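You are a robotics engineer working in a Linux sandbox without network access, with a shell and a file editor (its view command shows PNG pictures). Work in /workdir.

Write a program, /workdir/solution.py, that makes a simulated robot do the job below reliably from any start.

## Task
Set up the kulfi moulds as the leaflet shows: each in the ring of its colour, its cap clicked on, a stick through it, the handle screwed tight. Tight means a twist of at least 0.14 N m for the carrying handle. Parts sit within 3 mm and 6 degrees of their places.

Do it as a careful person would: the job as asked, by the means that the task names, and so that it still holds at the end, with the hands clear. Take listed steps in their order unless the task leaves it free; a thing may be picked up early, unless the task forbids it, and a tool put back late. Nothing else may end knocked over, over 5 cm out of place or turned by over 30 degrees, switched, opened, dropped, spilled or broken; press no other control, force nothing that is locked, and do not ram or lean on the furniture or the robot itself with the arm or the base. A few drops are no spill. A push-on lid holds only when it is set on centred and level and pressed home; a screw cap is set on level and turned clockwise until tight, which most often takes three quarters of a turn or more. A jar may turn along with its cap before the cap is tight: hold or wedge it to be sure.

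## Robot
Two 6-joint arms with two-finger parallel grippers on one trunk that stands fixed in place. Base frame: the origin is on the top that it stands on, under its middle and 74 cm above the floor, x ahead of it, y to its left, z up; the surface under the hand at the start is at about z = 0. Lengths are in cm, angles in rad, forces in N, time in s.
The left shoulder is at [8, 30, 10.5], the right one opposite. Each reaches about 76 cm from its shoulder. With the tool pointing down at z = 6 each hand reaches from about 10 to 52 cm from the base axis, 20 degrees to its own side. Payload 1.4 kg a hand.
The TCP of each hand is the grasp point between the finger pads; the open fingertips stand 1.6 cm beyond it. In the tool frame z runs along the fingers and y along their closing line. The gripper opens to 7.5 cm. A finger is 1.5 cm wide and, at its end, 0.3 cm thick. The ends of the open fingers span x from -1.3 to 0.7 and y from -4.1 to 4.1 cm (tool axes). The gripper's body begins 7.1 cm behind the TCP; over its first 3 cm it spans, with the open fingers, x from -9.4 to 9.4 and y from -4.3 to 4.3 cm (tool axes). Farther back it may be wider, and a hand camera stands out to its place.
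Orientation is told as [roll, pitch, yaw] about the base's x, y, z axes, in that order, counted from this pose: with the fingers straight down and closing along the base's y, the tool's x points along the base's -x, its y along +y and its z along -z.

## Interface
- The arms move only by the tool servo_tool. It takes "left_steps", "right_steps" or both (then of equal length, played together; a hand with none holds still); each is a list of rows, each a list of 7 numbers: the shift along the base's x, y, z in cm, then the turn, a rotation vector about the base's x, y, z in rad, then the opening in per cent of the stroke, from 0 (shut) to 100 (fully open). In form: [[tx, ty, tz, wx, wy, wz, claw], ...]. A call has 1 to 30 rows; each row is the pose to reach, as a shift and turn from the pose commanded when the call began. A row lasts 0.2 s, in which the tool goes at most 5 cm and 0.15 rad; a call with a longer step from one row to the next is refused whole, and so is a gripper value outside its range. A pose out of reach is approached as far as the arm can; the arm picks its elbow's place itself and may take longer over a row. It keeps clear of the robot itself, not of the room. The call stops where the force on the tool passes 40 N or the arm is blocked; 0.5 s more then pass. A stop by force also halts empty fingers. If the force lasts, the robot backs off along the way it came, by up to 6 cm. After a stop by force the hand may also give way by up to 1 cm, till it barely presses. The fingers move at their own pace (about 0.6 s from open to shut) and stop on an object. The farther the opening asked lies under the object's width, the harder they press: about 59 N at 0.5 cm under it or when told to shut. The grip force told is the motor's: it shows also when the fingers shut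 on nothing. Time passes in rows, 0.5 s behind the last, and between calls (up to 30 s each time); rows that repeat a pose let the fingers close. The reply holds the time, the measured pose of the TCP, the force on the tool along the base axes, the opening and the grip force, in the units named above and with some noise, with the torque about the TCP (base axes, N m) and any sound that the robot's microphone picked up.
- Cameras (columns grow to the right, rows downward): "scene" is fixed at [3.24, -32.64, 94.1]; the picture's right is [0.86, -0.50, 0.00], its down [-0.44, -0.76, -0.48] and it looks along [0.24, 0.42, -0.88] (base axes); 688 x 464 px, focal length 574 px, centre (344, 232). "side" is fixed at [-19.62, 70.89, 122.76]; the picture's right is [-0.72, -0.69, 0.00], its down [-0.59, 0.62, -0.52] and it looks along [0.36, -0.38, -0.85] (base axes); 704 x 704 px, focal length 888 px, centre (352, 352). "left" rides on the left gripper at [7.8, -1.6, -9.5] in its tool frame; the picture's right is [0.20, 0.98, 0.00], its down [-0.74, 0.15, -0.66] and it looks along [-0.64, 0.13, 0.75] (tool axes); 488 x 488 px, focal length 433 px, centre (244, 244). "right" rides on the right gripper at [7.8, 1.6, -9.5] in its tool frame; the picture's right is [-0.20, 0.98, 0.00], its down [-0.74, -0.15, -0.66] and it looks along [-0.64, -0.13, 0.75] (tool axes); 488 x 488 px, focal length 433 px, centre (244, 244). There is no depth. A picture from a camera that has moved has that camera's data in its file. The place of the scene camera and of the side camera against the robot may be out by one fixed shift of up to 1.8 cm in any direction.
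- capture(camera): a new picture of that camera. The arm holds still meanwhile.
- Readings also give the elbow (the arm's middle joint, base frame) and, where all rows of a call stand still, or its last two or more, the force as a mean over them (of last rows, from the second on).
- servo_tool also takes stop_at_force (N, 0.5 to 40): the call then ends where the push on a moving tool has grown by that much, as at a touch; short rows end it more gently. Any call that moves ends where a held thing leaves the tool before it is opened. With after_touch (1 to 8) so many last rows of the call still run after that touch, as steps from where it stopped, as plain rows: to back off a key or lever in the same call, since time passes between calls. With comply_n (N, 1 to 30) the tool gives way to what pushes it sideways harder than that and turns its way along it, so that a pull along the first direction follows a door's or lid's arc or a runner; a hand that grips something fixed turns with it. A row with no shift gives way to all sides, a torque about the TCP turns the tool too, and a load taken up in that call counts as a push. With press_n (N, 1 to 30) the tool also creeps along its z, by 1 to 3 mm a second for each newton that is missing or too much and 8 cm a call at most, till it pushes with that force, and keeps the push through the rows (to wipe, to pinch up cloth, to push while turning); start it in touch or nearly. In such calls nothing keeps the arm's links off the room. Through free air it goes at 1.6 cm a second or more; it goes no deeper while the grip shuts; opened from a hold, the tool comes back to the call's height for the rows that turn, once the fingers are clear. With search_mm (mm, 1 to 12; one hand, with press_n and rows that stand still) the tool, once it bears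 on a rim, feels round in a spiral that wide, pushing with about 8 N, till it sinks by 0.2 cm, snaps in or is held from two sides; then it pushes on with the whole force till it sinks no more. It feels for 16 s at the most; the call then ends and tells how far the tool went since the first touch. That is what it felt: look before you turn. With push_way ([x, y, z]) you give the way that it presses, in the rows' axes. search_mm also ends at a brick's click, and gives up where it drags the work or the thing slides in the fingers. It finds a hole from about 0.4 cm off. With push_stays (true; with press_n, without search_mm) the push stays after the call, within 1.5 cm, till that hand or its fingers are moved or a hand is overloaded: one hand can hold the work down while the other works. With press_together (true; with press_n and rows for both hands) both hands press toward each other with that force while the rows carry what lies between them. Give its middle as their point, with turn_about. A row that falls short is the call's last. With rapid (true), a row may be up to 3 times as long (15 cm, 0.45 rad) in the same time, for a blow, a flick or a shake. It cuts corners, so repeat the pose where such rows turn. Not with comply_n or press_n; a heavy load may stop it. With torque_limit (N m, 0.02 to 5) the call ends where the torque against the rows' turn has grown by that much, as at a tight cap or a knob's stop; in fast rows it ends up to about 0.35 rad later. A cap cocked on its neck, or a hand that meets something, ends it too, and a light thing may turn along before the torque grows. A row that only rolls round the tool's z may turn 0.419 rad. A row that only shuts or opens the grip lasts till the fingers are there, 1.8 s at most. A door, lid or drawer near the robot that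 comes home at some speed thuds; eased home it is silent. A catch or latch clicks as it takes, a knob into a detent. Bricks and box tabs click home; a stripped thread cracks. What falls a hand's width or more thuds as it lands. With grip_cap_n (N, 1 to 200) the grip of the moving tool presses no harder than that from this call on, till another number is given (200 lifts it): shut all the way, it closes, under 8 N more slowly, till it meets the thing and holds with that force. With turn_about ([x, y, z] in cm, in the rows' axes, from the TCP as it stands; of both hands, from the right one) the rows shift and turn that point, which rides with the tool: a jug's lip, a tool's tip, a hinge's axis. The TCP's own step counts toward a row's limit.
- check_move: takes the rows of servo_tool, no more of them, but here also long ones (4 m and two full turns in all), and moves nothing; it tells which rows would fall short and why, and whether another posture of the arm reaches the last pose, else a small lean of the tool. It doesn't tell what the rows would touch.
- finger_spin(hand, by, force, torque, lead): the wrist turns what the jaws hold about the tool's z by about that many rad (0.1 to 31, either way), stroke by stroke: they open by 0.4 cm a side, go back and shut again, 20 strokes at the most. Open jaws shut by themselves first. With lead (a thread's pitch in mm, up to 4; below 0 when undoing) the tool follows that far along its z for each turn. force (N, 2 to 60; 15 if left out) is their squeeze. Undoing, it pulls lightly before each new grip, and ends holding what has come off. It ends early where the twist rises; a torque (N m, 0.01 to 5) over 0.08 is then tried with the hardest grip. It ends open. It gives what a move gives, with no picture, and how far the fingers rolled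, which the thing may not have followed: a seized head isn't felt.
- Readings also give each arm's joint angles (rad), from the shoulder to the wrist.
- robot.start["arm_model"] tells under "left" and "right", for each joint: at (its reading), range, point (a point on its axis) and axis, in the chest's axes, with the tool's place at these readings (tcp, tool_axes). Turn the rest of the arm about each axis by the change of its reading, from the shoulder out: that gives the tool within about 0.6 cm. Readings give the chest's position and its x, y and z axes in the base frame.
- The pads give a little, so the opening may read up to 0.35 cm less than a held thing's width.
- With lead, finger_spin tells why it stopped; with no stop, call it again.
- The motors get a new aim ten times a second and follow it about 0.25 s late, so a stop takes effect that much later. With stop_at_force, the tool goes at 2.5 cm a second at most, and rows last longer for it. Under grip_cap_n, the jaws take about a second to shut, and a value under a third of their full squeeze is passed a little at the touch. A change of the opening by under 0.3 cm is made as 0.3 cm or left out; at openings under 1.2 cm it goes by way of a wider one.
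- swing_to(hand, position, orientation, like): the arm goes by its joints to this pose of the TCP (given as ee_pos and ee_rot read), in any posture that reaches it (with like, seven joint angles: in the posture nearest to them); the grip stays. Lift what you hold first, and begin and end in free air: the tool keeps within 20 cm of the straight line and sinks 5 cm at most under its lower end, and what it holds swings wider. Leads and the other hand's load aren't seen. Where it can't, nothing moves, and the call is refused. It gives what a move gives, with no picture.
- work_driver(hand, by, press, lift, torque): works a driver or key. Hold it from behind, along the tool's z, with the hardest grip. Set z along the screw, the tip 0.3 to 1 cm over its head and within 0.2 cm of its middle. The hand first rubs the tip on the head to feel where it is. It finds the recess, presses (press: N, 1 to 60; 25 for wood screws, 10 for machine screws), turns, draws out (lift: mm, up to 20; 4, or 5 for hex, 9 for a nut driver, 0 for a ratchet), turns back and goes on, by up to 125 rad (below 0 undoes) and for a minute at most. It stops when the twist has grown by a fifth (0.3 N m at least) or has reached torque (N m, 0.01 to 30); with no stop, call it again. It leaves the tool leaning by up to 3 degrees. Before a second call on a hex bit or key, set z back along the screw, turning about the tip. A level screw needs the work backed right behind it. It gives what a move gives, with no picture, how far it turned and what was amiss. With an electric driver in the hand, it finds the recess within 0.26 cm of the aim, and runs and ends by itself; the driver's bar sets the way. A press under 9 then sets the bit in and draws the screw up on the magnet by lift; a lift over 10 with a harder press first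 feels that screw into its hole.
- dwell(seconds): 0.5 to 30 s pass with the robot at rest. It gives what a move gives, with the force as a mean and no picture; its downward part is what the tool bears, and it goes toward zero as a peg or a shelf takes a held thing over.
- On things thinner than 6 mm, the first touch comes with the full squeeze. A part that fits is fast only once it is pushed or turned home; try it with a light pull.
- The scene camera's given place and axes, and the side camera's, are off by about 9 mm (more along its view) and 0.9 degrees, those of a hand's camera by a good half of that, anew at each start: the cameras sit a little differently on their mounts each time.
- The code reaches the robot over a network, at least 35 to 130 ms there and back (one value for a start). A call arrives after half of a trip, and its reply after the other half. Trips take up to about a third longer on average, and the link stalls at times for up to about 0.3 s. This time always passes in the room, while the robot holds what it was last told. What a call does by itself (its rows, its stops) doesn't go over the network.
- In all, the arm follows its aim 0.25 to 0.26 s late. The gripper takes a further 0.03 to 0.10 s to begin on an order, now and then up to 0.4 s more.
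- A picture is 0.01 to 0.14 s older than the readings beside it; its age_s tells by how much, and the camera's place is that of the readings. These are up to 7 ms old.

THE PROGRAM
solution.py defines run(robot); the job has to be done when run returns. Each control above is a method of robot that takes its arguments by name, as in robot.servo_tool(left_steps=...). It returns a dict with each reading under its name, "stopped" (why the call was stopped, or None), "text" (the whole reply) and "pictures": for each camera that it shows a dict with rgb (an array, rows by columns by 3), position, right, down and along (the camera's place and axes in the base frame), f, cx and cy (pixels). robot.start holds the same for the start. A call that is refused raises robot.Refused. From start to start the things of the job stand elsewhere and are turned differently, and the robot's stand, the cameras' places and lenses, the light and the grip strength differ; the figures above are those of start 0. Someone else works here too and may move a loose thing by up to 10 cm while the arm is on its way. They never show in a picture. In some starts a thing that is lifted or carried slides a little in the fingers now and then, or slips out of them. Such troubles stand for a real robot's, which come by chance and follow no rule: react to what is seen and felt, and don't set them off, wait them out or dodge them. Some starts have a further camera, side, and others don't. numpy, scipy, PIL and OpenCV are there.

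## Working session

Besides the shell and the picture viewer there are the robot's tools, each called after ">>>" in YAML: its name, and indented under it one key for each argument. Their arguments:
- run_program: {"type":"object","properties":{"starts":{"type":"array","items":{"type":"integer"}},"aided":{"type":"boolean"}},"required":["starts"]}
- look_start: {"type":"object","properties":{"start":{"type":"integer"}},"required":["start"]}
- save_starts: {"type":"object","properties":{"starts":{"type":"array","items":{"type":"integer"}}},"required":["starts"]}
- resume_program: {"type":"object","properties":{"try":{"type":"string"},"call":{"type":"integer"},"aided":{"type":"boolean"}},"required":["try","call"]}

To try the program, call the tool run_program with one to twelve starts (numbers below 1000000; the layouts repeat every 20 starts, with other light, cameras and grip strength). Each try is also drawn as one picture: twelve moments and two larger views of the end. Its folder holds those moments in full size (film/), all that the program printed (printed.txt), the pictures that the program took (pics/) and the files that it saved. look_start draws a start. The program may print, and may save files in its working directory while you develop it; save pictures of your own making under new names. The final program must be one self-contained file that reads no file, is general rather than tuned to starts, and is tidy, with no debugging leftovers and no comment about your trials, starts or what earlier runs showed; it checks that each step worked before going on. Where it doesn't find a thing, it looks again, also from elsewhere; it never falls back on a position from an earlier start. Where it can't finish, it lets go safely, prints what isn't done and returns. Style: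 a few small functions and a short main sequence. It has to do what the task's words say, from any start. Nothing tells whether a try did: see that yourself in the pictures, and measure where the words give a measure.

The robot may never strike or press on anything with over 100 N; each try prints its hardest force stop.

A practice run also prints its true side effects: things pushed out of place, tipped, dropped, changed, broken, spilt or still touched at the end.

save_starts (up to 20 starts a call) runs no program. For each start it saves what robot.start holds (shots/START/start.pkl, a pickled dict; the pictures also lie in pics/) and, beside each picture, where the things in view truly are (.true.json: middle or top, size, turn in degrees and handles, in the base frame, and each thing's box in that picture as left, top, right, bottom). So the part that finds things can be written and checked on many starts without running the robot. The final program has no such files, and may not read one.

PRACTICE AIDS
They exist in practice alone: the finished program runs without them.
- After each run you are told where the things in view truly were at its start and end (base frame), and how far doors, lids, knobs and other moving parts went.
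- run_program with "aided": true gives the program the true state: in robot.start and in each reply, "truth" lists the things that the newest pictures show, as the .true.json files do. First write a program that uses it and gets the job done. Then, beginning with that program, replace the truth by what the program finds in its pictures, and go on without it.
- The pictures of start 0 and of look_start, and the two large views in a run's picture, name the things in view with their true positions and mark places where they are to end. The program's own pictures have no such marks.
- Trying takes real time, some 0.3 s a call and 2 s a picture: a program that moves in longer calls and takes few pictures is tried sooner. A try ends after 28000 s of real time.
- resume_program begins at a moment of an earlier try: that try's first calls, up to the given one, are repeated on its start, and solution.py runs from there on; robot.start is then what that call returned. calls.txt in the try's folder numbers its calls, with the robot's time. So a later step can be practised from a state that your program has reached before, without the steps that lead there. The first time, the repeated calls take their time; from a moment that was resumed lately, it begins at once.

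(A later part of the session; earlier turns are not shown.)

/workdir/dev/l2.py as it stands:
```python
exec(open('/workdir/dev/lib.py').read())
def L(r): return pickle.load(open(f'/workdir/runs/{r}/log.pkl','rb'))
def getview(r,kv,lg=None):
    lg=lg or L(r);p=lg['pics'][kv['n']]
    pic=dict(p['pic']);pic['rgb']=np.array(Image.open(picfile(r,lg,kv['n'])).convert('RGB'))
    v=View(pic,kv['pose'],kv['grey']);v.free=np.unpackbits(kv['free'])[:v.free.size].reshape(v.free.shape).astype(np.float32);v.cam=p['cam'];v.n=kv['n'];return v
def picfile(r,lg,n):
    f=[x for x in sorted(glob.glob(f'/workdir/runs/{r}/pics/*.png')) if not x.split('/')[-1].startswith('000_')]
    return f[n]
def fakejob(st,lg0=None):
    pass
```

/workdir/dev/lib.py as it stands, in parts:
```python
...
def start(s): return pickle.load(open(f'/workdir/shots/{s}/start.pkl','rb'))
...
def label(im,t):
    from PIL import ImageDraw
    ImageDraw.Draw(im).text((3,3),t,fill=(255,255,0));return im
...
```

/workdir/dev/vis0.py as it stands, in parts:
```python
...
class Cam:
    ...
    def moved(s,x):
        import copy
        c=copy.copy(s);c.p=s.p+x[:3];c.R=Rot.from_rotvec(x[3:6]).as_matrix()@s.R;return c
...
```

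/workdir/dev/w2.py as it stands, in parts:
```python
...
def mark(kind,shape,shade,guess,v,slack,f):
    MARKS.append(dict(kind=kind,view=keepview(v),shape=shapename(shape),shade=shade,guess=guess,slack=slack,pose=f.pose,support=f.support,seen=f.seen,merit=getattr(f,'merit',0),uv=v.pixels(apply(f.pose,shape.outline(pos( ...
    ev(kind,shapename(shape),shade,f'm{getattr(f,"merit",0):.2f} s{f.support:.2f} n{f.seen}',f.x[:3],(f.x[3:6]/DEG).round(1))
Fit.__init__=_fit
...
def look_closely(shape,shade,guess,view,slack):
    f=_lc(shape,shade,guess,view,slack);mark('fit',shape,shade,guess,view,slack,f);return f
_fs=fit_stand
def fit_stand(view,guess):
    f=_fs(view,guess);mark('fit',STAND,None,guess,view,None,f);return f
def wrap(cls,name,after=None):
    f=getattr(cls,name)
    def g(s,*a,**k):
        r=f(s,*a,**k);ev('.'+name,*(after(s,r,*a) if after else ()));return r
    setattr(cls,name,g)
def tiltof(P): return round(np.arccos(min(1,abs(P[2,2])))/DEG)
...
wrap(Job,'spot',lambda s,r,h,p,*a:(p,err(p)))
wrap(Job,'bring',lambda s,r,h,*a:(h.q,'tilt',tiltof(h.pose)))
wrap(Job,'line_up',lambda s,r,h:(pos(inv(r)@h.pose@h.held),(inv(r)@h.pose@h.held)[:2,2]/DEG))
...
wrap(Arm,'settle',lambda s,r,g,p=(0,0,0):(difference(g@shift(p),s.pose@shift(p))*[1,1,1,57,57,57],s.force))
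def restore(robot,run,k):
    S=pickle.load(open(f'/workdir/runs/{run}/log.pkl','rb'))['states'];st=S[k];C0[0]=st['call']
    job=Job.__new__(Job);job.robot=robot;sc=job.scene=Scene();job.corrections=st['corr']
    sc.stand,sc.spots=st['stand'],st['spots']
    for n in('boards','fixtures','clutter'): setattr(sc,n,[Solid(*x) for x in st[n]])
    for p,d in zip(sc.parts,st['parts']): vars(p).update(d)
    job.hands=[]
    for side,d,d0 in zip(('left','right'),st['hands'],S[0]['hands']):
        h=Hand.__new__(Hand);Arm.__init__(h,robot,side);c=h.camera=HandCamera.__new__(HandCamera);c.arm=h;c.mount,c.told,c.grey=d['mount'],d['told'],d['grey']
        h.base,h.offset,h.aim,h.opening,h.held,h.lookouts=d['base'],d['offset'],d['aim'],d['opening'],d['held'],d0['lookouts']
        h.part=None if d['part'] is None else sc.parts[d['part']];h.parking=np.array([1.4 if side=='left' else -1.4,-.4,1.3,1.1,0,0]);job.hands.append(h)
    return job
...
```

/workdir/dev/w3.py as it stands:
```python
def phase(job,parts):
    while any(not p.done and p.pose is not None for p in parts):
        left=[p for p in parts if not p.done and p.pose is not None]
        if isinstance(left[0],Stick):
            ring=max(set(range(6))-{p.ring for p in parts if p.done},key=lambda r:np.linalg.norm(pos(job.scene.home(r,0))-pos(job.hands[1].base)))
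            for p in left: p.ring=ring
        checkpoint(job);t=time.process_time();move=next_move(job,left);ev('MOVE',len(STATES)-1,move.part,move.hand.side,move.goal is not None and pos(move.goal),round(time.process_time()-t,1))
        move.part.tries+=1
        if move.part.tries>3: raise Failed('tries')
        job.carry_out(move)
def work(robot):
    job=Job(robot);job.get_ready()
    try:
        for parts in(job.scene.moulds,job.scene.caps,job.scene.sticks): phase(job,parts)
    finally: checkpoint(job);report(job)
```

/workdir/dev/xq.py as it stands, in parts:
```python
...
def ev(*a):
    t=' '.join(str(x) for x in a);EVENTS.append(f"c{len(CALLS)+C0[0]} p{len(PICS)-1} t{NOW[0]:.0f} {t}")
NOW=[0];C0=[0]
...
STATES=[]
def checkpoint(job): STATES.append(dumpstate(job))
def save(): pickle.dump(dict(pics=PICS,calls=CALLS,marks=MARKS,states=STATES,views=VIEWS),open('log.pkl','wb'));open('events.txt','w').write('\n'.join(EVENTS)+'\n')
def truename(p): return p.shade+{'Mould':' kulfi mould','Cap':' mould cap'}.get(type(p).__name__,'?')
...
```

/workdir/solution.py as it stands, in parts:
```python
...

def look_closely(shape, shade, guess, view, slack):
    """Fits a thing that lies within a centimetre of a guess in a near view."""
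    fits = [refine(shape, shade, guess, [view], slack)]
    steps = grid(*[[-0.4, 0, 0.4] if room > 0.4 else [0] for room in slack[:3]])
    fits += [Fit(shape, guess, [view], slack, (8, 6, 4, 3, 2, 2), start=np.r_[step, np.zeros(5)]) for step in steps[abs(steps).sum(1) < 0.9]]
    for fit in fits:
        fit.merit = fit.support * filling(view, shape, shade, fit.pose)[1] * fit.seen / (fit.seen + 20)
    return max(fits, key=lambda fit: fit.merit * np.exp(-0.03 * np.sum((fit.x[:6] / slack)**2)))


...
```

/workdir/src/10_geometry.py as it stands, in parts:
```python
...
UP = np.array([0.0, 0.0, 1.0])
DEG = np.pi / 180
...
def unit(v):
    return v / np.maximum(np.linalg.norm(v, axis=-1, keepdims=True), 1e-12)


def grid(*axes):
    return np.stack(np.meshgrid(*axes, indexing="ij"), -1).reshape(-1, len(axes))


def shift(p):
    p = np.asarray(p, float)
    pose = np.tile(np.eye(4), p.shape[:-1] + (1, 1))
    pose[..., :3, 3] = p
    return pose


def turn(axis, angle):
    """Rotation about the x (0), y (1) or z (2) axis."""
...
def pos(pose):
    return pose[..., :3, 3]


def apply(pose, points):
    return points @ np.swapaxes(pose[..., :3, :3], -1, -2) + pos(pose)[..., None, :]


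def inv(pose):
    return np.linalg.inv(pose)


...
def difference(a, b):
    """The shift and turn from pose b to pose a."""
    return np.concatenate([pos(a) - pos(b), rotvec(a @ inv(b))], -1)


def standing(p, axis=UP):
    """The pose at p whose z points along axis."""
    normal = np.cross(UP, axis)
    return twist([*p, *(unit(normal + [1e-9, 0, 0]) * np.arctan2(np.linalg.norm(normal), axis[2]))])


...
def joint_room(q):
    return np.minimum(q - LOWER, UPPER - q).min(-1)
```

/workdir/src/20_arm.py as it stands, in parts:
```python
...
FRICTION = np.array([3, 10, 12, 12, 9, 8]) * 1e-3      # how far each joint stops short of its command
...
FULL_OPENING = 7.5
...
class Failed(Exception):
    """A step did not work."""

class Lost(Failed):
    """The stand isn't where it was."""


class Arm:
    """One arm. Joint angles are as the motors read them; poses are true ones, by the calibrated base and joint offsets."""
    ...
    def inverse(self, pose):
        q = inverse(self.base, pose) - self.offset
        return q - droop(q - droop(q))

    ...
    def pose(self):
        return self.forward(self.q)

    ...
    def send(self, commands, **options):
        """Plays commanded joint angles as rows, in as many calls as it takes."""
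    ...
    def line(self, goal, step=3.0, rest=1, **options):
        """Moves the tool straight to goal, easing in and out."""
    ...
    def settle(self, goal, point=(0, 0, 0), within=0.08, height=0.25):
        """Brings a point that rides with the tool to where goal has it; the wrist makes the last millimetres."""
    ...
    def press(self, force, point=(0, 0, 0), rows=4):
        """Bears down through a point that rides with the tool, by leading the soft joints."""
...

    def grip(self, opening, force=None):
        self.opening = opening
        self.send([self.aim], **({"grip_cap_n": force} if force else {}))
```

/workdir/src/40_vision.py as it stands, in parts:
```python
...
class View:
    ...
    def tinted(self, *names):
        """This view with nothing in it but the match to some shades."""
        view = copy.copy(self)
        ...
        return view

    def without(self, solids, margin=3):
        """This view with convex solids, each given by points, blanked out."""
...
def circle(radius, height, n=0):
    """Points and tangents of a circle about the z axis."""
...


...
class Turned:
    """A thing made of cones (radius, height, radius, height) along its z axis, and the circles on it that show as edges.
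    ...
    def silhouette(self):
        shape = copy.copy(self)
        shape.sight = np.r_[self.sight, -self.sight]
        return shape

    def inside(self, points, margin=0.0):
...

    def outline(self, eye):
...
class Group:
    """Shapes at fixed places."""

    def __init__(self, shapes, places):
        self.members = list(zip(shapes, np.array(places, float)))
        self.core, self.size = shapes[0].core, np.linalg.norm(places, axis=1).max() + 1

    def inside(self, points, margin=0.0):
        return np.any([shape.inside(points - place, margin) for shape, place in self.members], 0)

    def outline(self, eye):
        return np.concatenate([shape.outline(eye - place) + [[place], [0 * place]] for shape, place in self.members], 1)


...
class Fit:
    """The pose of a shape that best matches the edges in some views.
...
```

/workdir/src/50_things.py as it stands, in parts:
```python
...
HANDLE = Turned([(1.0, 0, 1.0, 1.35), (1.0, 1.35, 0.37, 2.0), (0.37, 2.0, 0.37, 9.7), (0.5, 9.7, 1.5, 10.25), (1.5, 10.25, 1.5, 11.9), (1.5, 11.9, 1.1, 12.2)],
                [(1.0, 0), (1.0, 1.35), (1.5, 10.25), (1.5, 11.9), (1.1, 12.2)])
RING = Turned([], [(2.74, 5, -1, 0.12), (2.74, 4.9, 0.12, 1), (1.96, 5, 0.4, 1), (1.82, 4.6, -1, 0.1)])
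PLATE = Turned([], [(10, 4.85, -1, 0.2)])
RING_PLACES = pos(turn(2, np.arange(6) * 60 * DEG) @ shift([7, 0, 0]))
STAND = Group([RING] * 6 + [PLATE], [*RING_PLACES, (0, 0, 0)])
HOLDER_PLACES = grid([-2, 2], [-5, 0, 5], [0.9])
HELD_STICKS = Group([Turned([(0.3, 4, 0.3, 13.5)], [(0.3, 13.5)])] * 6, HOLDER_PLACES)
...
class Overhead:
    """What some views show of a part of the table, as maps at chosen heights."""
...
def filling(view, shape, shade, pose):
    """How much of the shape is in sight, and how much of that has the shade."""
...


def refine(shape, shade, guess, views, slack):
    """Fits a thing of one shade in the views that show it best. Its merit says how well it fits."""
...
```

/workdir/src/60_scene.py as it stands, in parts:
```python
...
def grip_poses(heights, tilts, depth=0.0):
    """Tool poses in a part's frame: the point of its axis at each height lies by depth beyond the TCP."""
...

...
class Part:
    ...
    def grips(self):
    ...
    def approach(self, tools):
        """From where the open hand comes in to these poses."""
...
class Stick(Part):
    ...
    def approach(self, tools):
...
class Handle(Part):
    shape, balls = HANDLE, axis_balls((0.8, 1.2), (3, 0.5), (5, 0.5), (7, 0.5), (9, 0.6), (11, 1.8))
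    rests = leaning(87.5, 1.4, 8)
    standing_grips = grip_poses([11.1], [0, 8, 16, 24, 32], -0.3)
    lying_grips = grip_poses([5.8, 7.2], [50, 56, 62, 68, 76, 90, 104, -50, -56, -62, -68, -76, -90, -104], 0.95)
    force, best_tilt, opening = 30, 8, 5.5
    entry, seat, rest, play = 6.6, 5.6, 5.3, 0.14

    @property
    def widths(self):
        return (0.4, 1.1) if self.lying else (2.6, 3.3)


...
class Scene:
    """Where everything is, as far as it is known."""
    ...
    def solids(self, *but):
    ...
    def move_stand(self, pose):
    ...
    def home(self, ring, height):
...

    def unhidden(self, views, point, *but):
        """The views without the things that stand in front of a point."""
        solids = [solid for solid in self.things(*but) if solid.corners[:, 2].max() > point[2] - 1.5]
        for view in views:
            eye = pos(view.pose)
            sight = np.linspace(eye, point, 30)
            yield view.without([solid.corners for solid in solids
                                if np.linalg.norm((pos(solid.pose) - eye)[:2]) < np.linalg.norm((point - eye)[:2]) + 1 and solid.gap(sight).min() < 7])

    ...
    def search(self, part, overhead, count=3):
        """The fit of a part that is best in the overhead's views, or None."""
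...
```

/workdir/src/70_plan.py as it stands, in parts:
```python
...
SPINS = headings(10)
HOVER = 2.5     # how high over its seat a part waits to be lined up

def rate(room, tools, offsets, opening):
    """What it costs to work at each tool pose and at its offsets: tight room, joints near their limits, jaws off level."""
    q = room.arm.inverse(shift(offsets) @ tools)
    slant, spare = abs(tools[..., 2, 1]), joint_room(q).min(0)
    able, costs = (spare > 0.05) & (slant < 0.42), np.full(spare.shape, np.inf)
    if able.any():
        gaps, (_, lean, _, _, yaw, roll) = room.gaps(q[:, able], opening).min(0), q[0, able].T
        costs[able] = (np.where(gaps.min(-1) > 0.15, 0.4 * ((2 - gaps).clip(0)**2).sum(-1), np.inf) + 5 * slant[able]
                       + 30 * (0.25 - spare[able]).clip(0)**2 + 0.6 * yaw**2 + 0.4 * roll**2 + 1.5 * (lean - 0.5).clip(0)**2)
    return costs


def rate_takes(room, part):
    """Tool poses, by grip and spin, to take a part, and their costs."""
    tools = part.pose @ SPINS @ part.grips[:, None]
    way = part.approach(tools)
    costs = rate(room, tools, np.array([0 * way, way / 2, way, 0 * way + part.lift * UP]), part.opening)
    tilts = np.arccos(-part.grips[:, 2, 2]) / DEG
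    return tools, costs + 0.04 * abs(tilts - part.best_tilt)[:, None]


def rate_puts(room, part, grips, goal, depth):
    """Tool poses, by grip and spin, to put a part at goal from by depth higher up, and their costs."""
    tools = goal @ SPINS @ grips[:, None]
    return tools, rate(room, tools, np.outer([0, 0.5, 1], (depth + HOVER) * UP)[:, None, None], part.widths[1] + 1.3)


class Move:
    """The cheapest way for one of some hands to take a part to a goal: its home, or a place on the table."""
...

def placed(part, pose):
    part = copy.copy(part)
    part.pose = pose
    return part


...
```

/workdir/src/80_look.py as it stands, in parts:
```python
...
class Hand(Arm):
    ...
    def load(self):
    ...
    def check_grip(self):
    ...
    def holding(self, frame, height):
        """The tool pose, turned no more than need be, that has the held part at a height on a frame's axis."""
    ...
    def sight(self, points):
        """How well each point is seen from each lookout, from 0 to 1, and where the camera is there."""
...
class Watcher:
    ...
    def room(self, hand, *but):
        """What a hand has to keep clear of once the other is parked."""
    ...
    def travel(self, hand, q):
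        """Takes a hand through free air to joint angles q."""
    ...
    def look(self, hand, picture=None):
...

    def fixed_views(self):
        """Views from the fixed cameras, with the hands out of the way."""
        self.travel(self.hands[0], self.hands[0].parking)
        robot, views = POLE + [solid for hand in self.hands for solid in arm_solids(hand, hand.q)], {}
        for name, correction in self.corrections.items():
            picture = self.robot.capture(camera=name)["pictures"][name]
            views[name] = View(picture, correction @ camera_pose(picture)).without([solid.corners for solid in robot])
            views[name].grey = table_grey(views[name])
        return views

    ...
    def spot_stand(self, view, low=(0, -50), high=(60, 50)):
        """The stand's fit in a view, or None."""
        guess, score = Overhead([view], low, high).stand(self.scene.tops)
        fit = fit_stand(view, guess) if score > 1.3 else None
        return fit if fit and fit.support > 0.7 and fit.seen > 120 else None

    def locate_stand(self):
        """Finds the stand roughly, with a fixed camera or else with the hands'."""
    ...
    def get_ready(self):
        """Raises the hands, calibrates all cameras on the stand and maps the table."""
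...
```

```bash
cd /workdir && cat > dev/vm.py <<'EOF'
# usage: vm.py run pic [pic...]  -> v/m.png
exec(open('/workdir/dev/l2.py').read())
def marked(r,n,lg,k=1.0,mask=False):
    im=np.array(Image.open(picfile(r,lg,n)).convert('RGB'));im=cv2.resize(im,None,fx=k,fy=k,interpolation=cv2.INTER_CUBIC);t=f'{r} p{n}'
    for m,col in zip([m for m in lg['marks'] if m['view'] and m['view']['n']==n],[(255,0,0),(0,255,255),(255,255,0),(255,0,255)]*3):
        for p in (m['uv']+.5)*k-.5:
            if abs(p).max()<5000: cv2.circle(im,tuple(np.round(p).astype(int).tolist()),1,col,-1)
        t+=f"\n{m['shape']} m{m['merit']:.2f} s{m['support']:.2f}"
        last=m
    if mask and '\n' in t:
        f=np.unpackbits(last['view']['free'])[:488*488].reshape(488,488);f=cv2.resize(f,None,fx=k,fy=k,interpolation=cv2.INTER_NEAREST)
        for c in cv2.findContours(f,cv2.RETR_LIST,cv2.CHAIN_APPROX_SIMPLE)[0]: cv2.polylines(im,[c],True,(0,255,0),1)
    return label(Image.fromarray(im),t)
if __name__=='__main__':
    ims=[];k=float(sys.argv[1]);cols=int(sys.argv[2])
    for a in sys.argv[3:]:
        if 'start' in a: r=a;lg=L(r)
        else: ims.append(marked(r,int(a.rstrip('m')),lg,k,a.endswith('m')))
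    w,h=max(i.size[0] for i in ims),max(i.size[1] for i in ims);out=Image.new('RGB',(w*cols,h*((len(ims)-1)//cols+1)))
    for i,im in enumerate(ims): out.paste(im,(i%cols*w,i//cols*h))
    out.save('/workdir/v/m.png')
EOF
python3 dev/vm.py 1 3 016_start0 24 25m 36m 37m 016_start28 44m 52m
```

```text
(no output)
```

View /workdir/v/m.png

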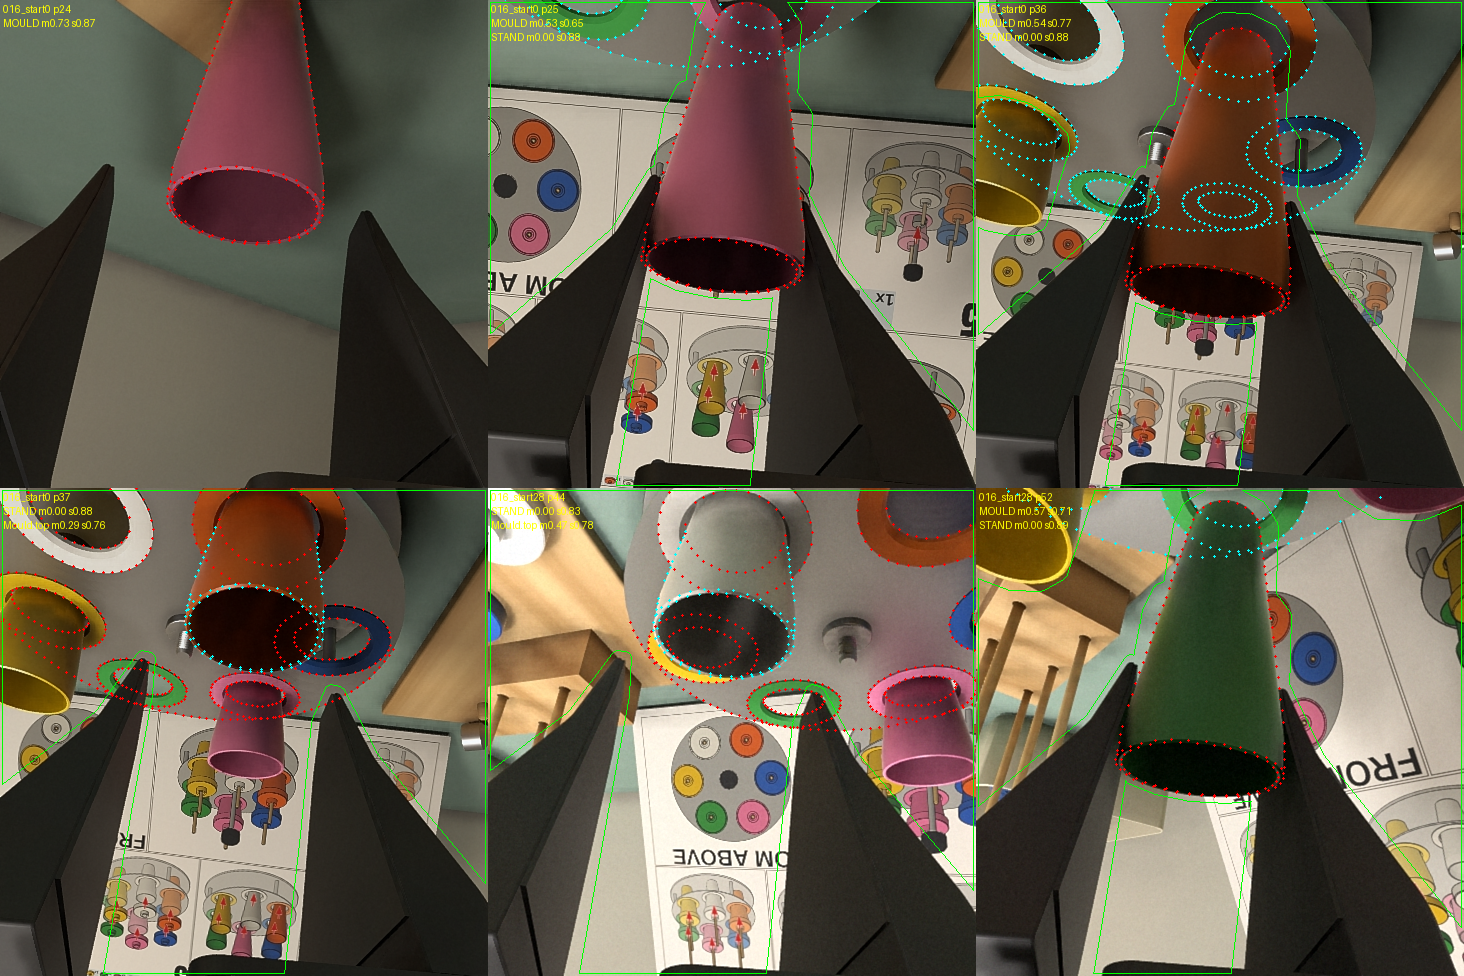

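```bash
cd /workdir && python3 - <<'EOF'
p='/workdir/src/40_vision.py';s=open(p).read()
s=s.replace('''    """Shapes at fixed places."""
''','''    """Shapes at fixed places, which hide one another."""
''')
s=s.replace('''        return np.concatenate([shape.outline(eye - place) + [[place], [0 * place]] for shape, place in self.members], 1)
''','''        lines = np.concatenate([shape.outline(eye - place) + [[place], [0 * place]] for shape, place in self.members], 1)
        return lines[:, ~self.inside(lines[0][:, None] + unit(eye - lines[0])[:, None] * np.linspace(0.3, 3.3, 16)[:, None]**2, -0.03).any(1)]
''')
s=s.replace("        shape.sight = np.r_[self.sight, -self.sight]\n","        shape.sight = np.r_[self.sight, -self.sight]\n")
open(p,'w').write(s)

p='/workdir/src/50_things.py';s=open(p).read()
s=s.replace("STAND = Group([RING] * 6 + [PLATE], [*RING_PLACES, (0, 0, 0)])\n","")
s=s.replace("PLATE = Turned","RING_EDGE = Turned([], [(2.74, 5)])\nPLATE = Turned")
a=s.index("def fit_stand");s=s[:a]+'''def look_closely(shape, shade, guess, view, slack):
    """Fits a thing that lies within a centimetre of a guess in a near view."""
    steps = grid(*[[-0.4, 0, 0.4] if room > 0.4 else [0] for room in slack[:3]])
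    fits = [Fit(shape, guess, [view], slack, (8, 6, 4, 3, 2, 2), start=np.r_[step, np.zeros(5)]) for step in steps[abs(steps).sum(1) < 0.9]]
    fits.append(refine(shape, shade, guess, [view], slack))
    for fit in fits:
        fit.filled = filling(view, shape, shade, fit.pose)[1]
    return max(fits, key=lambda fit: fit.support * (1 + fit.filled) * fit.seen / (fit.seen + 20) * np.exp(-0.03 * np.sum((fit.x[:6] / slack)**2)))
'''
open(p,'w').write(s)

p='/workdir/src/60_scene.py';s=open(p).read()
s=s.replace('''    def unhidden(self''','''    def fit_stand(self, view, guess, slack=(1.5, 1.5, 2.5, 0.07, 0.07, 0.1)):
        """The stand, with the parts that it has got, in one view, from a guess that is right to about half a centimetre."""
        seated = [part for part in self.moulds + self.caps + self.sticks if part.done]
        places = [*RING_PLACES, (0, 0, 0)] + [RING_PLACES[part.ring] + part.rest * UP for part in seated]
        scale = view.f / np.linalg.norm(pos(guess) - pos(view.pose))
        rough = Fit(Group([RING_EDGE] * 6 + [PLATE] + [part.top.silhouette for part in seated], places), guess,
                    [view.tinted("pink", "blue", "orange", "yellow", "green")], slack, np.round(scale * np.array([0.7, 0.6, 0.45]) + 1))
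        shape = Group([RING] * 6 + [PLATE] + [part.top for part in seated], places)
        return max((Fit(shape, guess, [view], slack, (5, 4, 3, 3, 2, 2, 2), start=start) for start in (rough.x, None)), key=lambda fit: fit.support)

    def unhidden(self''')
s=s.replace("""    standing_grips = grip_poses([11.1], [0, 8, 16, 24, 32], -0.3)""","""    standing_grips = grip_poses([11.1], [8, 15, 22, 30], -0.3)""")
s=s.replace("force, best_tilt, opening = 30, 8, 5.5","top = HANDLE\n    force, best_tilt, opening = 30, 15, 5.5")
s=s.replace("""        tools = part.pose""","""        tools = part.pose""")
open(p,'w').write(s)

p='/workdir/src/70_plan.py';s=open(p).read()
s=s.replace("    tools = part.pose @ SPINS @ part.grips[:, None]\n","    tools = squared(part.pose) @ SPINS @ part.grips[:, None]\n")
s=s.replace("    tools = goal @ SPINS @ grips[:, None]\n","    tools = squared(goal) @ SPINS @ grips[:, None]\n")
s=s.replace('''def rate(room''','''def squared(pose):
    """The pose of a round thing, spun so that its y axis is level if it leans."""
    x, y, z = pose[:3, 2]
    return pose if z > 0.995 else shift(pos(pose)) @ turn(2, np.arctan2(y, x)) @ turn(1, np.arccos(z))


def rate(room''')
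open(p,'w').write(s)

p='/workdir/src/80_look.py';s=open(p).read()
s=s.replace("fit = fit_stand(view, guess) if","fit = self.scene.fit_stand(view, guess) if")
s=s.replace("return fit if fit and fit.support > 0.7 and","return fit if fit and fit.support > 0.65 and")
s=s.replace('''    def fixed_views(self):''','''    def vantage(self, hand, tool, point):
        """The joint angles nearest to a tool pose at which the camera has a point well in sight."""
        steps = grid([0, 2, 4, 6, 9, 12], [0, 2, 4, 6], [0, 10, 20, 30, 40])
        ahead = unit((tool @ hand.camera.mount)[:3, 2] * [1, 1, 0])
        tools = shift(steps[:, 1:2] * UP - steps[:, :1] * ahead) @ tool @ turn(1, steps[:, 2] * DEG)
        q, (across, down, along) = hand.inverse(tools), apply(inv(tools @ hand.camera.mount), point[None])[:, 0].T
        gaps = self.room(hand, hand.part).gaps(q, hand.width, hand.load).min(-1)
        costs = steps @ [1, 1, 0.25] + 200 * (-0.42 - down / along).clip(0) + 200 * (abs(across) / along - 0.35).clip(0)
        return q[np.where((joint_room(q) > 0.05) & (gaps >= min(gaps[0], 1.5)), costs, 1e3 + costs[0] + steps.sum(1)).argmin()]

    def fixed_views(self):''')
open(p,'w').write(s)
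p='/workdir/src/20_arm.py';s=open(p).read()
s=s.replace('''

class Lost(Failed):
    """The stand isn't where it was."""
''','')
s=s.replace('''    def grip(self''','''    def relax(self):
        """Stops pressing on whatever the tool bears on."""
        self.send([self.q + np.clip(self.aim - self.q, -FRICTION, FRICTION) / 2])

    def grip(self''')
open(p,'w').write(s)
EOF
cat > src/85_job.py <<'EOF'


# ---------------------------------------------------------------- handling parts

def clamped(held):
    """A part's pose in the tool frame once the pads have centred and squared it."""
    point = pos(inv(held)) * UP
    return shift(pos(held @ shift(point)) * [1, 0, 1]) @ standing(np.zeros(3), unit(held[:3, 2] * [1, 0, 1])) @ shift(-point)


class Job(Watcher):
    def spot(self, hand, part, slack):
        """Notes exactly where a part is, looking round it if it has been moved."""
        view = self.look(hand)
        for _ in range(2):
            clear = next(self.scene.unhidden([view], part.middle, part))
            loose = 0.015 if part.pose[2, 2] > 0.999 else 0.06
            fit = look_closely(part.shape, part.shade, part.pose, clear, np.array([slack, slack, slack / 2, loose, loose, 0.1]))
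            if fit.support > 0.55 and fit.filled > 0.3 and fit.seen > 20:
                part.pose = fit.pose
                return
            fit = self.scene.search(part, Overhead([view], part.middle - 16, part.middle + 16))
            if fit is None or fit.merit < 0.35:
                break
            part.pose = fit.pose
        part.pose = None
        raise Failed(f"the {part} isn't where it was")

    def take(self, move):
        hand, part = move.hand, move.part
        hand.opening = part.opening
        for _ in range(4):
            self.travel(hand, hand.inverse(shift(part.approach(move.tool)) @ move.tool))
            self.spot(hand, part, 0.7)
            move = Move(self, [hand], part, move.goal)
            if move.cost == np.inf:
                raise Failed(f"the {part} can't be taken as planned")
            if np.linalg.norm(difference(shift(part.approach(move.tool)) @ move.tool, hand.pose) * [1, 1, 1, 6, 6, 6]) < 2:
                break
        grip = inv(part.pose) @ move.tool
        hand.line(shift(0.55 * part.approach(move.tool)) @ move.tool, 1.0)
        self.spot(hand, part, 0.3)
        tool = part.pose @ grip
        if np.linalg.norm(pos(tool) - pos(move.tool)) > 1.5:
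            raise Failed(f"the {part} has moved")
        hand.line(tool, 0.6)
        hand.settle(tool, within=0.15, height=0.2)
        hand.grip(0, part.force)
        hand.part, hand.held = part, clamped(inv(hand.pose) @ part.pose)
        hand.check_grip()
        hand.line(shift(part.lift * UP) @ hand.pose, 1.0)

    def hover(self, hand, goal, depth):
        """The tool pose at which the held part best waits over its goal."""
        tools, costs = rate_puts(self.room(hand, hand.part), hand.part, inv(hand.held)[None], goal, depth)
        if costs.min() == np.inf:
            raise Failed(f"the {hand.part} can't be put there as it is held")
        return shift((depth + HOVER) * UP) @ tools[0, costs.argmin()]

    def sight_load(self, hand):
        """Notes how the part sits in the hand. Returns the view of what lies beyond."""
        hand.check_grip()
        part, view = hand.part, self.look(hand)
        own = copy.copy(view)
        own.pose = hand.camera.mount
        fit = look_closely(part.shape, part.shade, hand.held, own, np.array([0.8, 0.12, 0.5, 0.012, 0.12, 0.012]))
        if fit.support > 0.45:
            hand.held = fit.pose
        return view.without([solid.corners for solid in part.shape.solids(hand.pose @ hand.held)])

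    def sight_seat(self, view, part, slack):
        """The frame, at table height, on whose axis a part belongs; None if the view doesn't show it."""
        scene, slack = self.scene, np.array([slack, slack, slack / 2, 0.015, 0.015, slack / 12])
        under = {Cap: scene.moulds, Stick: scene.caps}.get(type(part))
        if under is None:
            fit = scene.fit_stand(view, scene.stand, slack)
            if fit.support > 0.55 and fit.seen > 40:
                scene.move_stand(fit.pose)
                return fit.pose @ inv(scene.stand) @ scene.home(part.ring, 0)
        else:
            under = under[part.ring]
            clear = next(scene.unhidden([view], apply(under.pose, under.top.core)[1], part, under, scene.moulds[part.ring]))
            fit = look_closely(under.top, under.shade, under.pose, clear, slack)
            if fit.support > 0.55 and fit.seen > 30:
                under.pose = fit.pose
                return fit.pose @ shift(-under.rest * UP)
        return None

    def find_seat(self, hand):
        """Carries the held part to where its seat is in sight, and finds the stand anew if it has been moved."""
        part, scene = hand.part, self.scene
        for _ in range(3):
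            hover = self.hover(hand, scene.home(part.ring, part.seat), part.entry - part.seat)
            self.travel(hand, self.vantage(hand, hover, pos(scene.home(part.ring, part.entry))))
            seat = self.sight_seat(self.sight_load(hand), part, 0.6)
            if seat is not None:
                return seat
            self.locate_stand()
        raise Failed(f"the place for the {part} can't be made out")

    def line_up(self, hand):
        """Holds the part just over its seat. Returns the seat's frame."""
        part, seat = hand.part, self.find_seat(hand)
        self.travel(hand, hand.inverse(self.hover(hand, shift(pos(seat) + part.seat * UP), part.entry - part.seat)))
        for _ in range(4):
            hand.settle(hand.holding(seat, part.entry + 0.8), pos(hand.held), within=0.05)
            seen = self.sight_seat(self.sight_load(hand), part, 0.2)
            seat = seat if seen is None else seen
            miss = inv(seat) @ hand.pose @ hand.held
            if np.hypot(*miss[:2, 3]) < part.play and miss[2, 2] > np.cos(2 * DEG):
                break
        return seat

    def let_go(self, hand):
        part = hand.part
        part.pose = hand.pose @ hand.held
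        hand.relax()
        hand.grip(min(hand.width + 1.4, FULL_OPENING))
        hand.part = None
        hand.line(shift(part.approach(hand.pose)) @ hand.pose, 1.0)

    def set_down(self, hand, goal, depth=1.0):
        """Puts the held part on the table."""
        part = hand.part
        self.travel(hand, hand.inverse(self.hover(hand, goal, depth)))
        self.sight_load(hand)
        hand.settle(shift(depth * UP) @ hand.holding(goal, 0), pos(hand.held), within=0.15)
        hand.line(shift(-0.15 * UP) @ hand.holding(goal, 0), 0.25)
        self.let_go(hand)
        part.pose = goal

    def seat_mould(self, hand, seat):
        mould = hand.part
        hand.line(hand.holding(seat, 2.4), 0.6)
        hand.settle(hand.holding(seat, 1.6), pos(hand.held))
        hand.line(hand.holding(seat, mould.seat), 0.25)
        self.let_go(hand)
        mould.done, mould.pose = True, self.scene.home(mould.ring, mould.rest)
        view = self.look(hand)
        seat = self.sight_seat(view, mould, 0.3)
        top = self.sight_seat(view, self.scene.caps[mould.ring], 0.5)
        ev("rim", seat is None or top is None or pos(inv(seat) @ top @ shift(9.5 * UP)))

    def seat_cap(self, hand, seat):
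        cap = hand.part
        hand.settle(hand.holding(seat, cap.entry + 0.2), pos(hand.held), within=0.05)
        hand.line(hand.holding(seat, cap.seat + 0.2), 0.25)
        for _ in range(8):
            ev("press", pos(inv(seat) @ hand.pose @ hand.held), hand.force)
            if "snap" in hand.reply["text"]:
                cap.done = True
                break
            hand.press(5, pos(hand.held))
        self.let_go(hand)
        if cap.done:
            cap.pose = seat @ shift(cap.rest * UP)
        self.sight_seat(self.look(hand), placed(self.scene.sticks[0], None, cap.ring), 0.5)

    def seat_stick(self, hand, seat):
        stick = hand.part
        hand.line(hand.holding(seat, stick.entry - 0.7), 0.3)
        self.sight_load(hand)
        ev("stick", pos(inv(seat) @ hand.pose @ hand.held), hand.force)
        hand.line(hand.holding(seat, stick.seat), 0.5)
        self.sight_load(hand)
        ev("stick", pos(inv(seat) @ hand.pose @ hand.held), hand.force)
        self.let_go(hand)
        stick.done, stick.pose = True, seat @ shift(stick.rest * UP)
        look_closely(stick.top, stick.shade, stick.pose, self.look(hand), np.array([0.5, 0.5, 0.5, 0.02, 0.02, 0.02]))

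    def carry_out(self, move):
        hand, part = move.hand, move.part
        self.take(move)
        if move.goal is not None:
            return self.set_down(hand, move.goal)
        seat = {Mould: self.seat_mould, Cap: self.seat_cap, Stick: self.seat_stick}[type(part)]
        seat(hand, self.line_up(hand))
EOF
python3 - <<'EOF'
p='/workdir/src/70_plan.py';s=open(p).read()
s=s.replace('''def placed(part, pose):
    part = copy.copy(part)
    part.pose = pose
''','''def placed(part, pose, ring=None):
    part = copy.copy(part)
    part.pose = pose
    part.ring = part.ring if ring is None else ring
''')
open(p,'w').write(s)
p='/workdir/dev/w2.py';s=open(p).read()
s=s.replace('''_fs=fit_stand
def fit_stand(view,guess):
    f=_fs(view,guess);mark('fit',STAND,None,guess,view,None,f);return f
''','''_fs=Scene.fit_stand
def _f(s,view,guess,*a):
    f=_fs(s,view,guess,*a);seated=[p for p in s.moulds+s.caps+s.sticks if p.done]
    shape=Group([RING]*6+[PLATE]+[p.top for p in seated],[*RING_PLACES,(0,0,0)]+[RING_PLACES[p.ring]+p.rest*UP for p in seated])
    mark('fit',shape,'stand',guess,view,a,f);return f
Scene.fit_stand=_f
''')
s=s.replace("merit=getattr(f,'merit',0)","merit=getattr(f,'filled',0)").replace('''m{getattr(f,"merit",0):.2f}''','''f{getattr(f,"filled",0):.2f}''')
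s=s.replace("wrap(Job,'bring',lambda s,r,h,*a:(h.q,'tilt',tiltof(h.pose)))","wrap(Job,'find_seat',lambda s,r,h,*a:(h.q,'tilt',tiltof(h.pose)))")
s=s.replace('''def restore(robot,run,k):
    S=pickle.load(open(f'/workdir/runs/{run}/log.pkl','rb'))['states'];st=S[k];C0[0]=st['call']
''','''def findstate(robot):
    import glob
    for f in sorted(glob.glob('/workdir/runs/*/states.pkl'))[::-1]:
        S=pickle.load(open(f,'rb'))
        for st in S:
            if abs(st['time']-robot.start['time_s'])<.35 and all(abs(Arm(robot,side).q-d['q']).max()<.01 for side,d in zip(('left','right'),st['hands'])): return S,st
    raise RuntimeError('no state')
def restore(robot):
    S,st=findstate(robot);C0[0]=st['call'];NOW[0]=st['time']
''')
open(p,'w').write(s)
p='/workdir/dev/xq.py';s=open(p).read()
s=s.replace("def save(): ","def save(): pickle.dump(STATES,open('states.pkl','wb'));")
open(p,'w').write(s)
p='/workdir/dev/w3.py';s=open(p).read()
s=s.replace("    job=Job(robot);job.get_ready()\n","    if robot.start['time_s']>1: job=restore(robot)\n    else: job=Job(robot);job.get_ready()\n")
open(p,'w').write(s)
import pickle
for r in('016_start0','016_start28'):
    S=pickle.load(open(f'/workdir/runs/{r}/log.pkl','rb'))['states'];pickle.dump(S,open(f'/workdir/runs/{r}/states.pkl','wb'));print([(s['call'],s['time']) for s in S])
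EOF
./mk.sh dev/w2.py dev/w3.py; sed -n '166,172p' runs/016_start28/calls.txt; head -3 runs/016_start28/calls.txt
```

```text
[(58, 144.9), (82, 182.7), (104, 211.4), (127, 241.9)]
[(74, 192.2), (96, 225.2), (121, 256.9), (146, 291.9), (169, 323.7), (179, 344.6)]
166 320.8 s servo_tool
167 321.8 s servo_tool
168 323.7 s servo_tool
169 323.8 s capture
170 329.2 s servo_tool
171 329.2 s capture
172 330.5 s servo_tool
1 2.7 s servo_tool
2 4.6 s servo_tool
3 9.2 s servo_tool
```

>>> resume_program:
  try: "016_start28"
  call: 169
  aided: true

```text
start 28: the program ran to its end; ended at 601 s after 199 calls; force stops 0; side effects: none; picture: runs/017_start28/film.png
truly, at the start (base frame, cm): kulfi stand middle [33.0, 21.0, 3.3], turned -90.0 degrees; yellow kulfi mould middle [25.5, 37.2, 5.3], turned -31.0 degrees; bamboo stick middle [40.7, 1.5, 7.7], turned 90.0 degrees; green kulfi mould middle [20.0, 56.4, 5.3], turned 5.0 degrees; bamboo stick middle [40.7, -3.5, 7.7], turned 90.0 degrees; pink kulfi mould middle [36.9, 37.2, 5.3], turned 118.0 degrees; bamboo stick middle [40.7, -8.5, 7.7], turned 90.0 degrees; blue kulfi mould middle [42.5, 50.2, 5.3], turned -7.0 degrees; bamboo stick middle [44.7, 1.5, 7.7], turned 90.0 degrees; orange kulfi mould middle [16.3, 33.1, 4.4], turned 165.0 degrees; bamboo stick middle [44.7, -3.5, 7.7], turned 90.0 degrees; white kulfi mould middle [29.4, 53.8, 5.3], turned -81.0 degrees; bamboo stick middle [44.7, -8.5, 7.7], turned 90.0 degrees; yellow mould cap middle [3.9, -9.8, 1.0], turned 38.0 degrees; green mould cap middle [33.1, -13.5, 1.9], turned 130.0 degrees; pink mould cap middle [17.4, -2.7, 1.8], turned 100.0 degrees
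truly, at the end (base frame, cm): kulfi stand middle [38.1, 19.1, 3.3], turned -91.0 degrees; yellow kulfi mould middle [38.0, 12.0, 5.1], turned -89.0 degrees; bamboo stick middle [40.7, 1.5, 7.7], turned 90.0 degrees; green kulfi mould middle [44.2, 15.5, 5.1], turned -53.0 degrees; bamboo stick middle [40.7, -3.5, 7.7], turned 90.0 degrees; pink kulfi mould middle [44.3, 22.5, 5.1], turned 99.0 degrees; bamboo stick middle [40.7, -8.5, 7.7], turned 90.0 degrees; blue kulfi mould middle [38.2, 26.2, 5.1], turned -45.0 degrees; bamboo stick middle [44.7, 1.5, 7.7], turned 90.0 degrees; orange kulfi mould middle [32.2, 22.7, 5.1], turned 155.0 degrees; bamboo stick middle [44.7, -3.5, 7.7], turned 90.0 degrees; white kulfi mould middle [32.0, 15.8, 5.1], turned -161.0 degrees; bamboo stick middle [44.7, -8.5, 7.7], turned 90.0 degrees; yellow mould cap middle [3.9, -9.8, 1.0], turned 38.0 degrees; green mould cap middle [44.2, 15.5, 9.7], turned -140.0 degrees; pink mould cap middle [44.3, 22.5, 9.7], turned -77.0 degrees
36 pics 199 calls 601 s; not done: ['blue cap', 'yellow cap', 'stick', 'stick', 'stick', 'stick', 'stick', 'stick', 'handle']
Traceback (most recent call last):
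  File "solution.py", line 1579, in run
    try: work(robot)
         ~~~~^^^^^^^
  File "solution.py", line 1659, in work
    for parts in(job.scene.moulds,job.scene.caps,job.scene.sticks): phase(job,parts)
                                                                    ~~~~~^^^^^^^^^^^
  File "solution.py", line 1654, in phase
    job.carry_out(move)
    ~~~~~~~~~~~~~^^^^^^
  File "solution.py", line 1522, in carry_out
    self.take(move)
    ~~~~~~~~~^^^^^^
  File "solution.py", line 1614, in g
    r=f(s,*a,**k);ev('.'+name,*(after(s,r,*a) if after else ()));return r
  File "solution.py", line 1386, in take
    raise Failed(f"the {part} can't be taken as planned")
<run_path>.Failed: the yellow cap can't be taken as planned
```

```bash
cd /workdir && sed -n '1,/Traceback/p' runs/017_start28/events.txt | grep -a -v -E 'settle|let_go' | cut -d' ' -f2,4- | cut -c1-130 | sed -n '8,200p'
```

```text
p2 fit ? stand f0.00 s0.81 n140 [-0.04  0.23  0.  ] [ 0.2 -0.9 -0.1]
p2 .find_seat [-0.25  0.32  1.36  1.18 -0.34  0.72] tilt 25
p3 fit MOULD green f0.99 s0.70 n83 [ 0.05 -0.01 -0.04] [-0.   0.2  0. ]
p3 fit ? stand f0.00 s0.62 n150 [ 0.28 -0.28 -0.12] [-0.  -1.1 -0.3]
p4 fit MOULD green f0.99 s0.67 n83 [ 0.   -0.   -0.01] [-0. -0.  0.]
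p4 fit ? stand f0.00 s0.58 n137 [-0.17 -0.13  0.04] [-0.9  0.2  0.1]
p4 .line_up [ 0.05 -0.01  5.9 ] [-1.68 -0.7 ]
p5 fit ? stand f0.00 s0.66 n247 [ 0.07  0.18 -0.04] [-0.1 -1.1  0.6]
p5 fit Mould.top green f0.99 s0.80 n95 [-0.19 -0.15  0.05] [-1.1 -0.   0. ]
p5 rim [-0.01  0.01  9.47]
p5 MOVE 1 orange mould left False 0.0
p6 fit MOULD orange f0.98 s0.81 n113 [ 0.12 -0.29 -0.26] [0.2 0.  0.1]
p6 .spot orange mould e[ 0.08 -0.27 -0.26] 0/0
p7 fit MOULD orange f0.94 s0.79 n107 [0.04 0.02 0.01] [0.1 0.  0. ]
p7 .spot orange mould e[ 0.12 -0.25 -0.26] 1/0
p7 .take orange mould left cost 2.0 tilt 15 w 4.18 held [-0.14 -0.    7.55]
p8 fit MOULD orange f0.96 s0.70 n88 [-0.02  0.12  0.08] [-0.6  1.1  0.2]
p8 fit ? stand f0.00 s0.75 n200 [-0.05 -0.07 -0.08] [ 0.  -0.4 -0.6]
p8 .find_seat [-0.33 -0.03  1.74  1.33  0.19 -1.03] tilt 16
p9 fit MOULD orange f0.93 s0.77 n85 [-0.03  0.   -0.  ] [-0.2 -1.   0. ]
p9 fit ? stand f0.00 s0.76 n164 [ 0.04  0.2  -0.07] [-0.  -0.4  0.3]
p9 .line_up [ 0.07 -0.15  5.67] [-0.32 -0.8 ]
p10 fit ? stand f0.00 s0.69 n293 [-0.01 -0.02 -0.05] [0.  0.3 0.8]
p10 fit Mould.top orange f0.99 s0.94 n95 [ 0.14  0.04 -0.06] [ 0.1 -0.4  0. ]
p10 rim [0.03 0.03 9.46]
p10 MOVE 2 white cap left False 0.3
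p11 fit CAP white f0.91 s0.80 n125 [0.07 0.21 0.23] [-0.1 -0.4  0. ]
p11 .spot white cap 
p12 fit CAP white f0.91 s0.73 n125 [ 0.05  0.06 -0.04] [-0.  0. -0.]
p12 .spot white cap 
p12 .take white cap left cost 2.6 tilt 10 w 5.02 held [-0.36 -0.    1.56]
p13 fit CAP white f0.86 s0.71 n102 [-0.16 -0.01  0.02] [-0.4 -0.6  0.1]
p13 fit Mould.top white f0.88 s0.82 n65 [-0.12  0.33  0.04] [-0.  -0.1 -0. ]
p13 .find_seat [-0.47  0.13  1.63  1.26 -0.08  0.2 ] tilt 9
p14 fit CAP white f0.84 s0.71 n103 [-0.02  0.01  0.03] [ 0. -0. -0.]
p14 fit Mould.top white f0.60 s0.71 n31 [-0.09 -0.13 -0.03] [-0.2 -0.1 -0. ]
p15 fit CAP white f0.89 s0.69 n103 [ 0.01  0.   -0.01] [-0.   0.1  0. ]
p15 fit Mould.top white f0.63 s0.74 n18 [-0.08 -0.06 -0.  ] [0.2 0.9 0. ]
p15 .line_up [-0.07  0.04 10.14] [0.6  0.01]
p15 press [ 0.1  -0.04  8.92] [ 2.9 -1.4  1.5]
p15 press [ 0.07 -0.05  8.85] [ 0.6 -0.5  4.6]
p15 press [ 0.04 -0.07  8.82] [ 1.7 -0.6  9.7]
p15 press [ 0.02 -0.05  8.77] [ 1.6 -1.2 14.5]
p15 ## None ['heard: snap']
p15 press [-0.03 -0.01  8.62] [ 2.2  0.7 19.3]
p16 fit CAP white f0.92 s0.83 n124 [-0.05  0.13  0.14] [-1.3  0.  -0.1]
p16 MOVE 3 orange cap left False 0.3
p17 fit CAP orange f0.93 s0.88 n125 [-0.04 -0.16  0.12] [-0.1 -0.4 -0. ]
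p17 .spot orange cap 
p18 fit CAP orange f0.97 s0.87 n125 [-0.04 -0.05 -0.01] [ 0.1 -0.3  0.1]
p18 .spot orange cap 
p18 .take orange cap left cost 3.0 tilt 9 w 4.93 held [-0.4  -0.    1.56]
p19 fit CAP orange f0.98 s0.81 n102 [-0.09 -0.03  0.03] [ 1.  -0.2 -0.2]
p19 fit Mould.top orange f0.98 s0.91 n60 [ 0.07  0.03 -0.04] [0.2 0.1 0. ]
p19 .find_seat [-0.21  0.03  1.73  1.35  0.11 -1.09] tilt 9
p20 fit CAP orange f0.98 s0.82 n102 [-0.01 -0.    0.02] [ 0.  -0.1 -0. ]
p20 fit Mould.top orange f0.96 s0.80 n35 [-0.08 -0.21  0.01] [-0.2  0.1 -0. ]
p21 fit CAP orange f0.98 s0.81 n102 [-0.  0.  0.] [ 0. -0. -0.]
p21 fit Mould.top orange f0.96 s0.94 n18 [0.07 0.02 0.  ] [-0.2 -0.1 -0. ]
p21 .line_up [-0.08  0.01 10.15] [0.53 0.53]
p21 press [ 0.03 -0.02  8.93] [1.4 0.2 2.4]
p21 press [-0.02  0.    8.86] [ 1.4 -0.3  6.6]
p21 press [-0.05  0.    8.83] [0.8 0.2 9.9]
p21 press [-0.09  0.02  8.78] [ 1.3 -0.3 14.9]
p21 press [-0.11  0.02  8.75] [-0.3  0.6 17. ]
p21 ## None ['heard: snap']
p21 press [-0.2   0.07  8.54] [ 0.2 -0.9 22.2]
p22 fit CAP orange f0.98 s0.87 n126 [-0.03  0.05  0.16] [-0.4 -0.3 -0. ]
p22 MOVE 4 green cap left False 0.2
p23 fit CAP green f0.98 s0.88 n126 [-0.04 -0.16  0.46] [-0.4 -1.  -0. ]
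p23 .spot green cap e[0.22 0.01 0.4 ] 1/0
p24 fit CAP green f0.99 s0.86 n126 [ 0.01 -0.02  0.09] [-0.2 -0.1 -0.1]
p24 .spot green cap e[ 0.24 -0.01  0.49] 1/0
p24 .take green cap left cost 4.0 tilt 21 w 5.02 held [-0.54 -0.    1.66]
p25 fit CAP green f0.75 s0.81 n102 [-0.14 -0.02  0.06] [ 0.3 -0.4 -0.1]
p25 fit Mould.top green f0.99 s0.80 n66 [ 0.02  0.13 -0.08] [ 0.8 -0.1  0. ]
p25 .find_seat [-0.33  0.4   1.32  1.14 -0.1   0.16] tilt 19
p26 fit CAP green f0.99 s0.82 n102 [ 0.03 -0.   -0.03] [-0.   0.2  0. ]
p26 fit Mould.top green f0.98 s0.82 n53 [-0.06 -0.46  0.03] [-0.6  0.1 -0. ]
p27 fit CAP green f0.99 s0.83 n102 [-0.02  0.    0.02] [-0. -0.  0.]
p27 fit Mould.top green f0.98 s0.75 n27 [-0.04 -0.02  0.  ] [-0.3  0.3 -0. ]
p28 fit CAP green f0.99 s0.82 n102 [ 0.01 -0.   -0.01] [ 0.1 -0.  -0. ]
p28 fit Mould.top green f0.95 s0.68 n36 [ 0.04 -0.    0.03] [-0.2 -0.1  0. ]
p28 .line_up [-0.02 -0.07 10.16] [ 0.33 -0.02]
p28 press [ 0.02 -0.01  9.02] [ 1.7 -0.4  1.1]
p28 press [-0.07 -0.01  8.92] [ 3.3 -0.3  6.6]
p28 press [-0.1   0.02  8.83] [ 3.1 -1.6 10.9]
p28 press [-0.17  0.03  8.77] [ 1.6 -0.7 14.9]
p28 press [-0.24  0.08  8.7 ] [-0.2  0.1 17. ]
p28 ## None ['heard: snap']
p28 press [-0.45  0.16  8.36] [ 0.9 -0.7 22.2]
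p29 fit CAP green f0.99 s0.84 n125 [-0.12 -0.14  0.16] [ 1.2 -0.3  0.1]
p29 MOVE 5 pink cap left False 0.1
p30 fit CAP pink f0.98 s0.82 n126 [ 0.05 -0.21  0.38] [-0.3  0.1 -0.3]
p30 .spot pink cap e[ 0.4  -0.22  0.37] 20/20
p31 fit CAP pink f0.98 s0.79 n126 [ 0.12  0.09 -0.11] [ 0.2 -0.2  0.2]
p31 .spot pink cap e[ 0.52 -0.13  0.26] 20/20
p31 .take pink cap left cost 4.3 tilt 10 w 4.95 held [-0.28 -0.    1.55]
p32 fit CAP pink f0.98 s0.78 n101 [-0.19 -0.02  0.07] [-0.3 -1.2  0. ]
p32 fit Mould.top pink f0.99 s0.81 n69 [-0.02  0.23 -0.03] [0.2 0.6 0.1]
p32 .find_seat [-0.18  0.51  1.1   1.39 -0.12  0.49] tilt 11
p33 fit CAP pink f0.99 s0.82 n102 [-0.01  0.01  0.  ] [ 0.  -0.2 -0. ]
p33 fit Mould.top pink f0.96 s0.24 n36 [-0.15  0.01 -0.02] [ 0.1 -0.5 -0. ]
p33 .line_up [-0.05  0.01 10.11] [-0.01  0.14]
p33 press [-0.1  -0.06  9.55] [ 2.1 -0.1  4.4]
p33 press [-0.09 -0.05  9.5 ] [ 2.5 -0.1  8.1]
p33 press [-0.11 -0.09  9.42] [ 1.6 -0.3 12.4]
p33 press [-0.15 -0.16  9.35] [ 1.1 -0.3 16.9]
p33 press [-0.16 -0.2   9.17] [ 0.1  0.3 22. ]
p33 press [-0.27 -0.21  8.96] [-0.6  0.5 23.7]
p33 press [-0.28 -0.29  8.51] [-0.2 -0.1 26.7]
p33 ## None ['heard: snap']
p33 press [-0.44 -0.14  7.71] [-1.6  0.  29.4]
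p34 fit CAP pink f0.99 s0.88 n125 [-0.17 -0.39  0.17] [-0.3  0.2 -0. ]
p34 MOVE 6 yellow cap right False 0.1
p35 fit CAP yellow f0.99 s0.82 n119 [ 0.39 -0.34 -0.22] [-0.1 -0.3 -0. ]
p35 .spot yellow cap e[ 0.54 -0.36 -0.27] 0/0
p35 Traceback (most recent call last):
```

```bash
cd /workdir && ls runs/017_start28/pics | head -8; python3 dev/vm.py 0.8 4 017_start28 13m 14m 15m 16 25m 26m 33m 3m
```

```text
202_left.json
202_left.png
204_left.json
204_left.png
206_left.json
206_left.png
212_left.json
212_left.png
```

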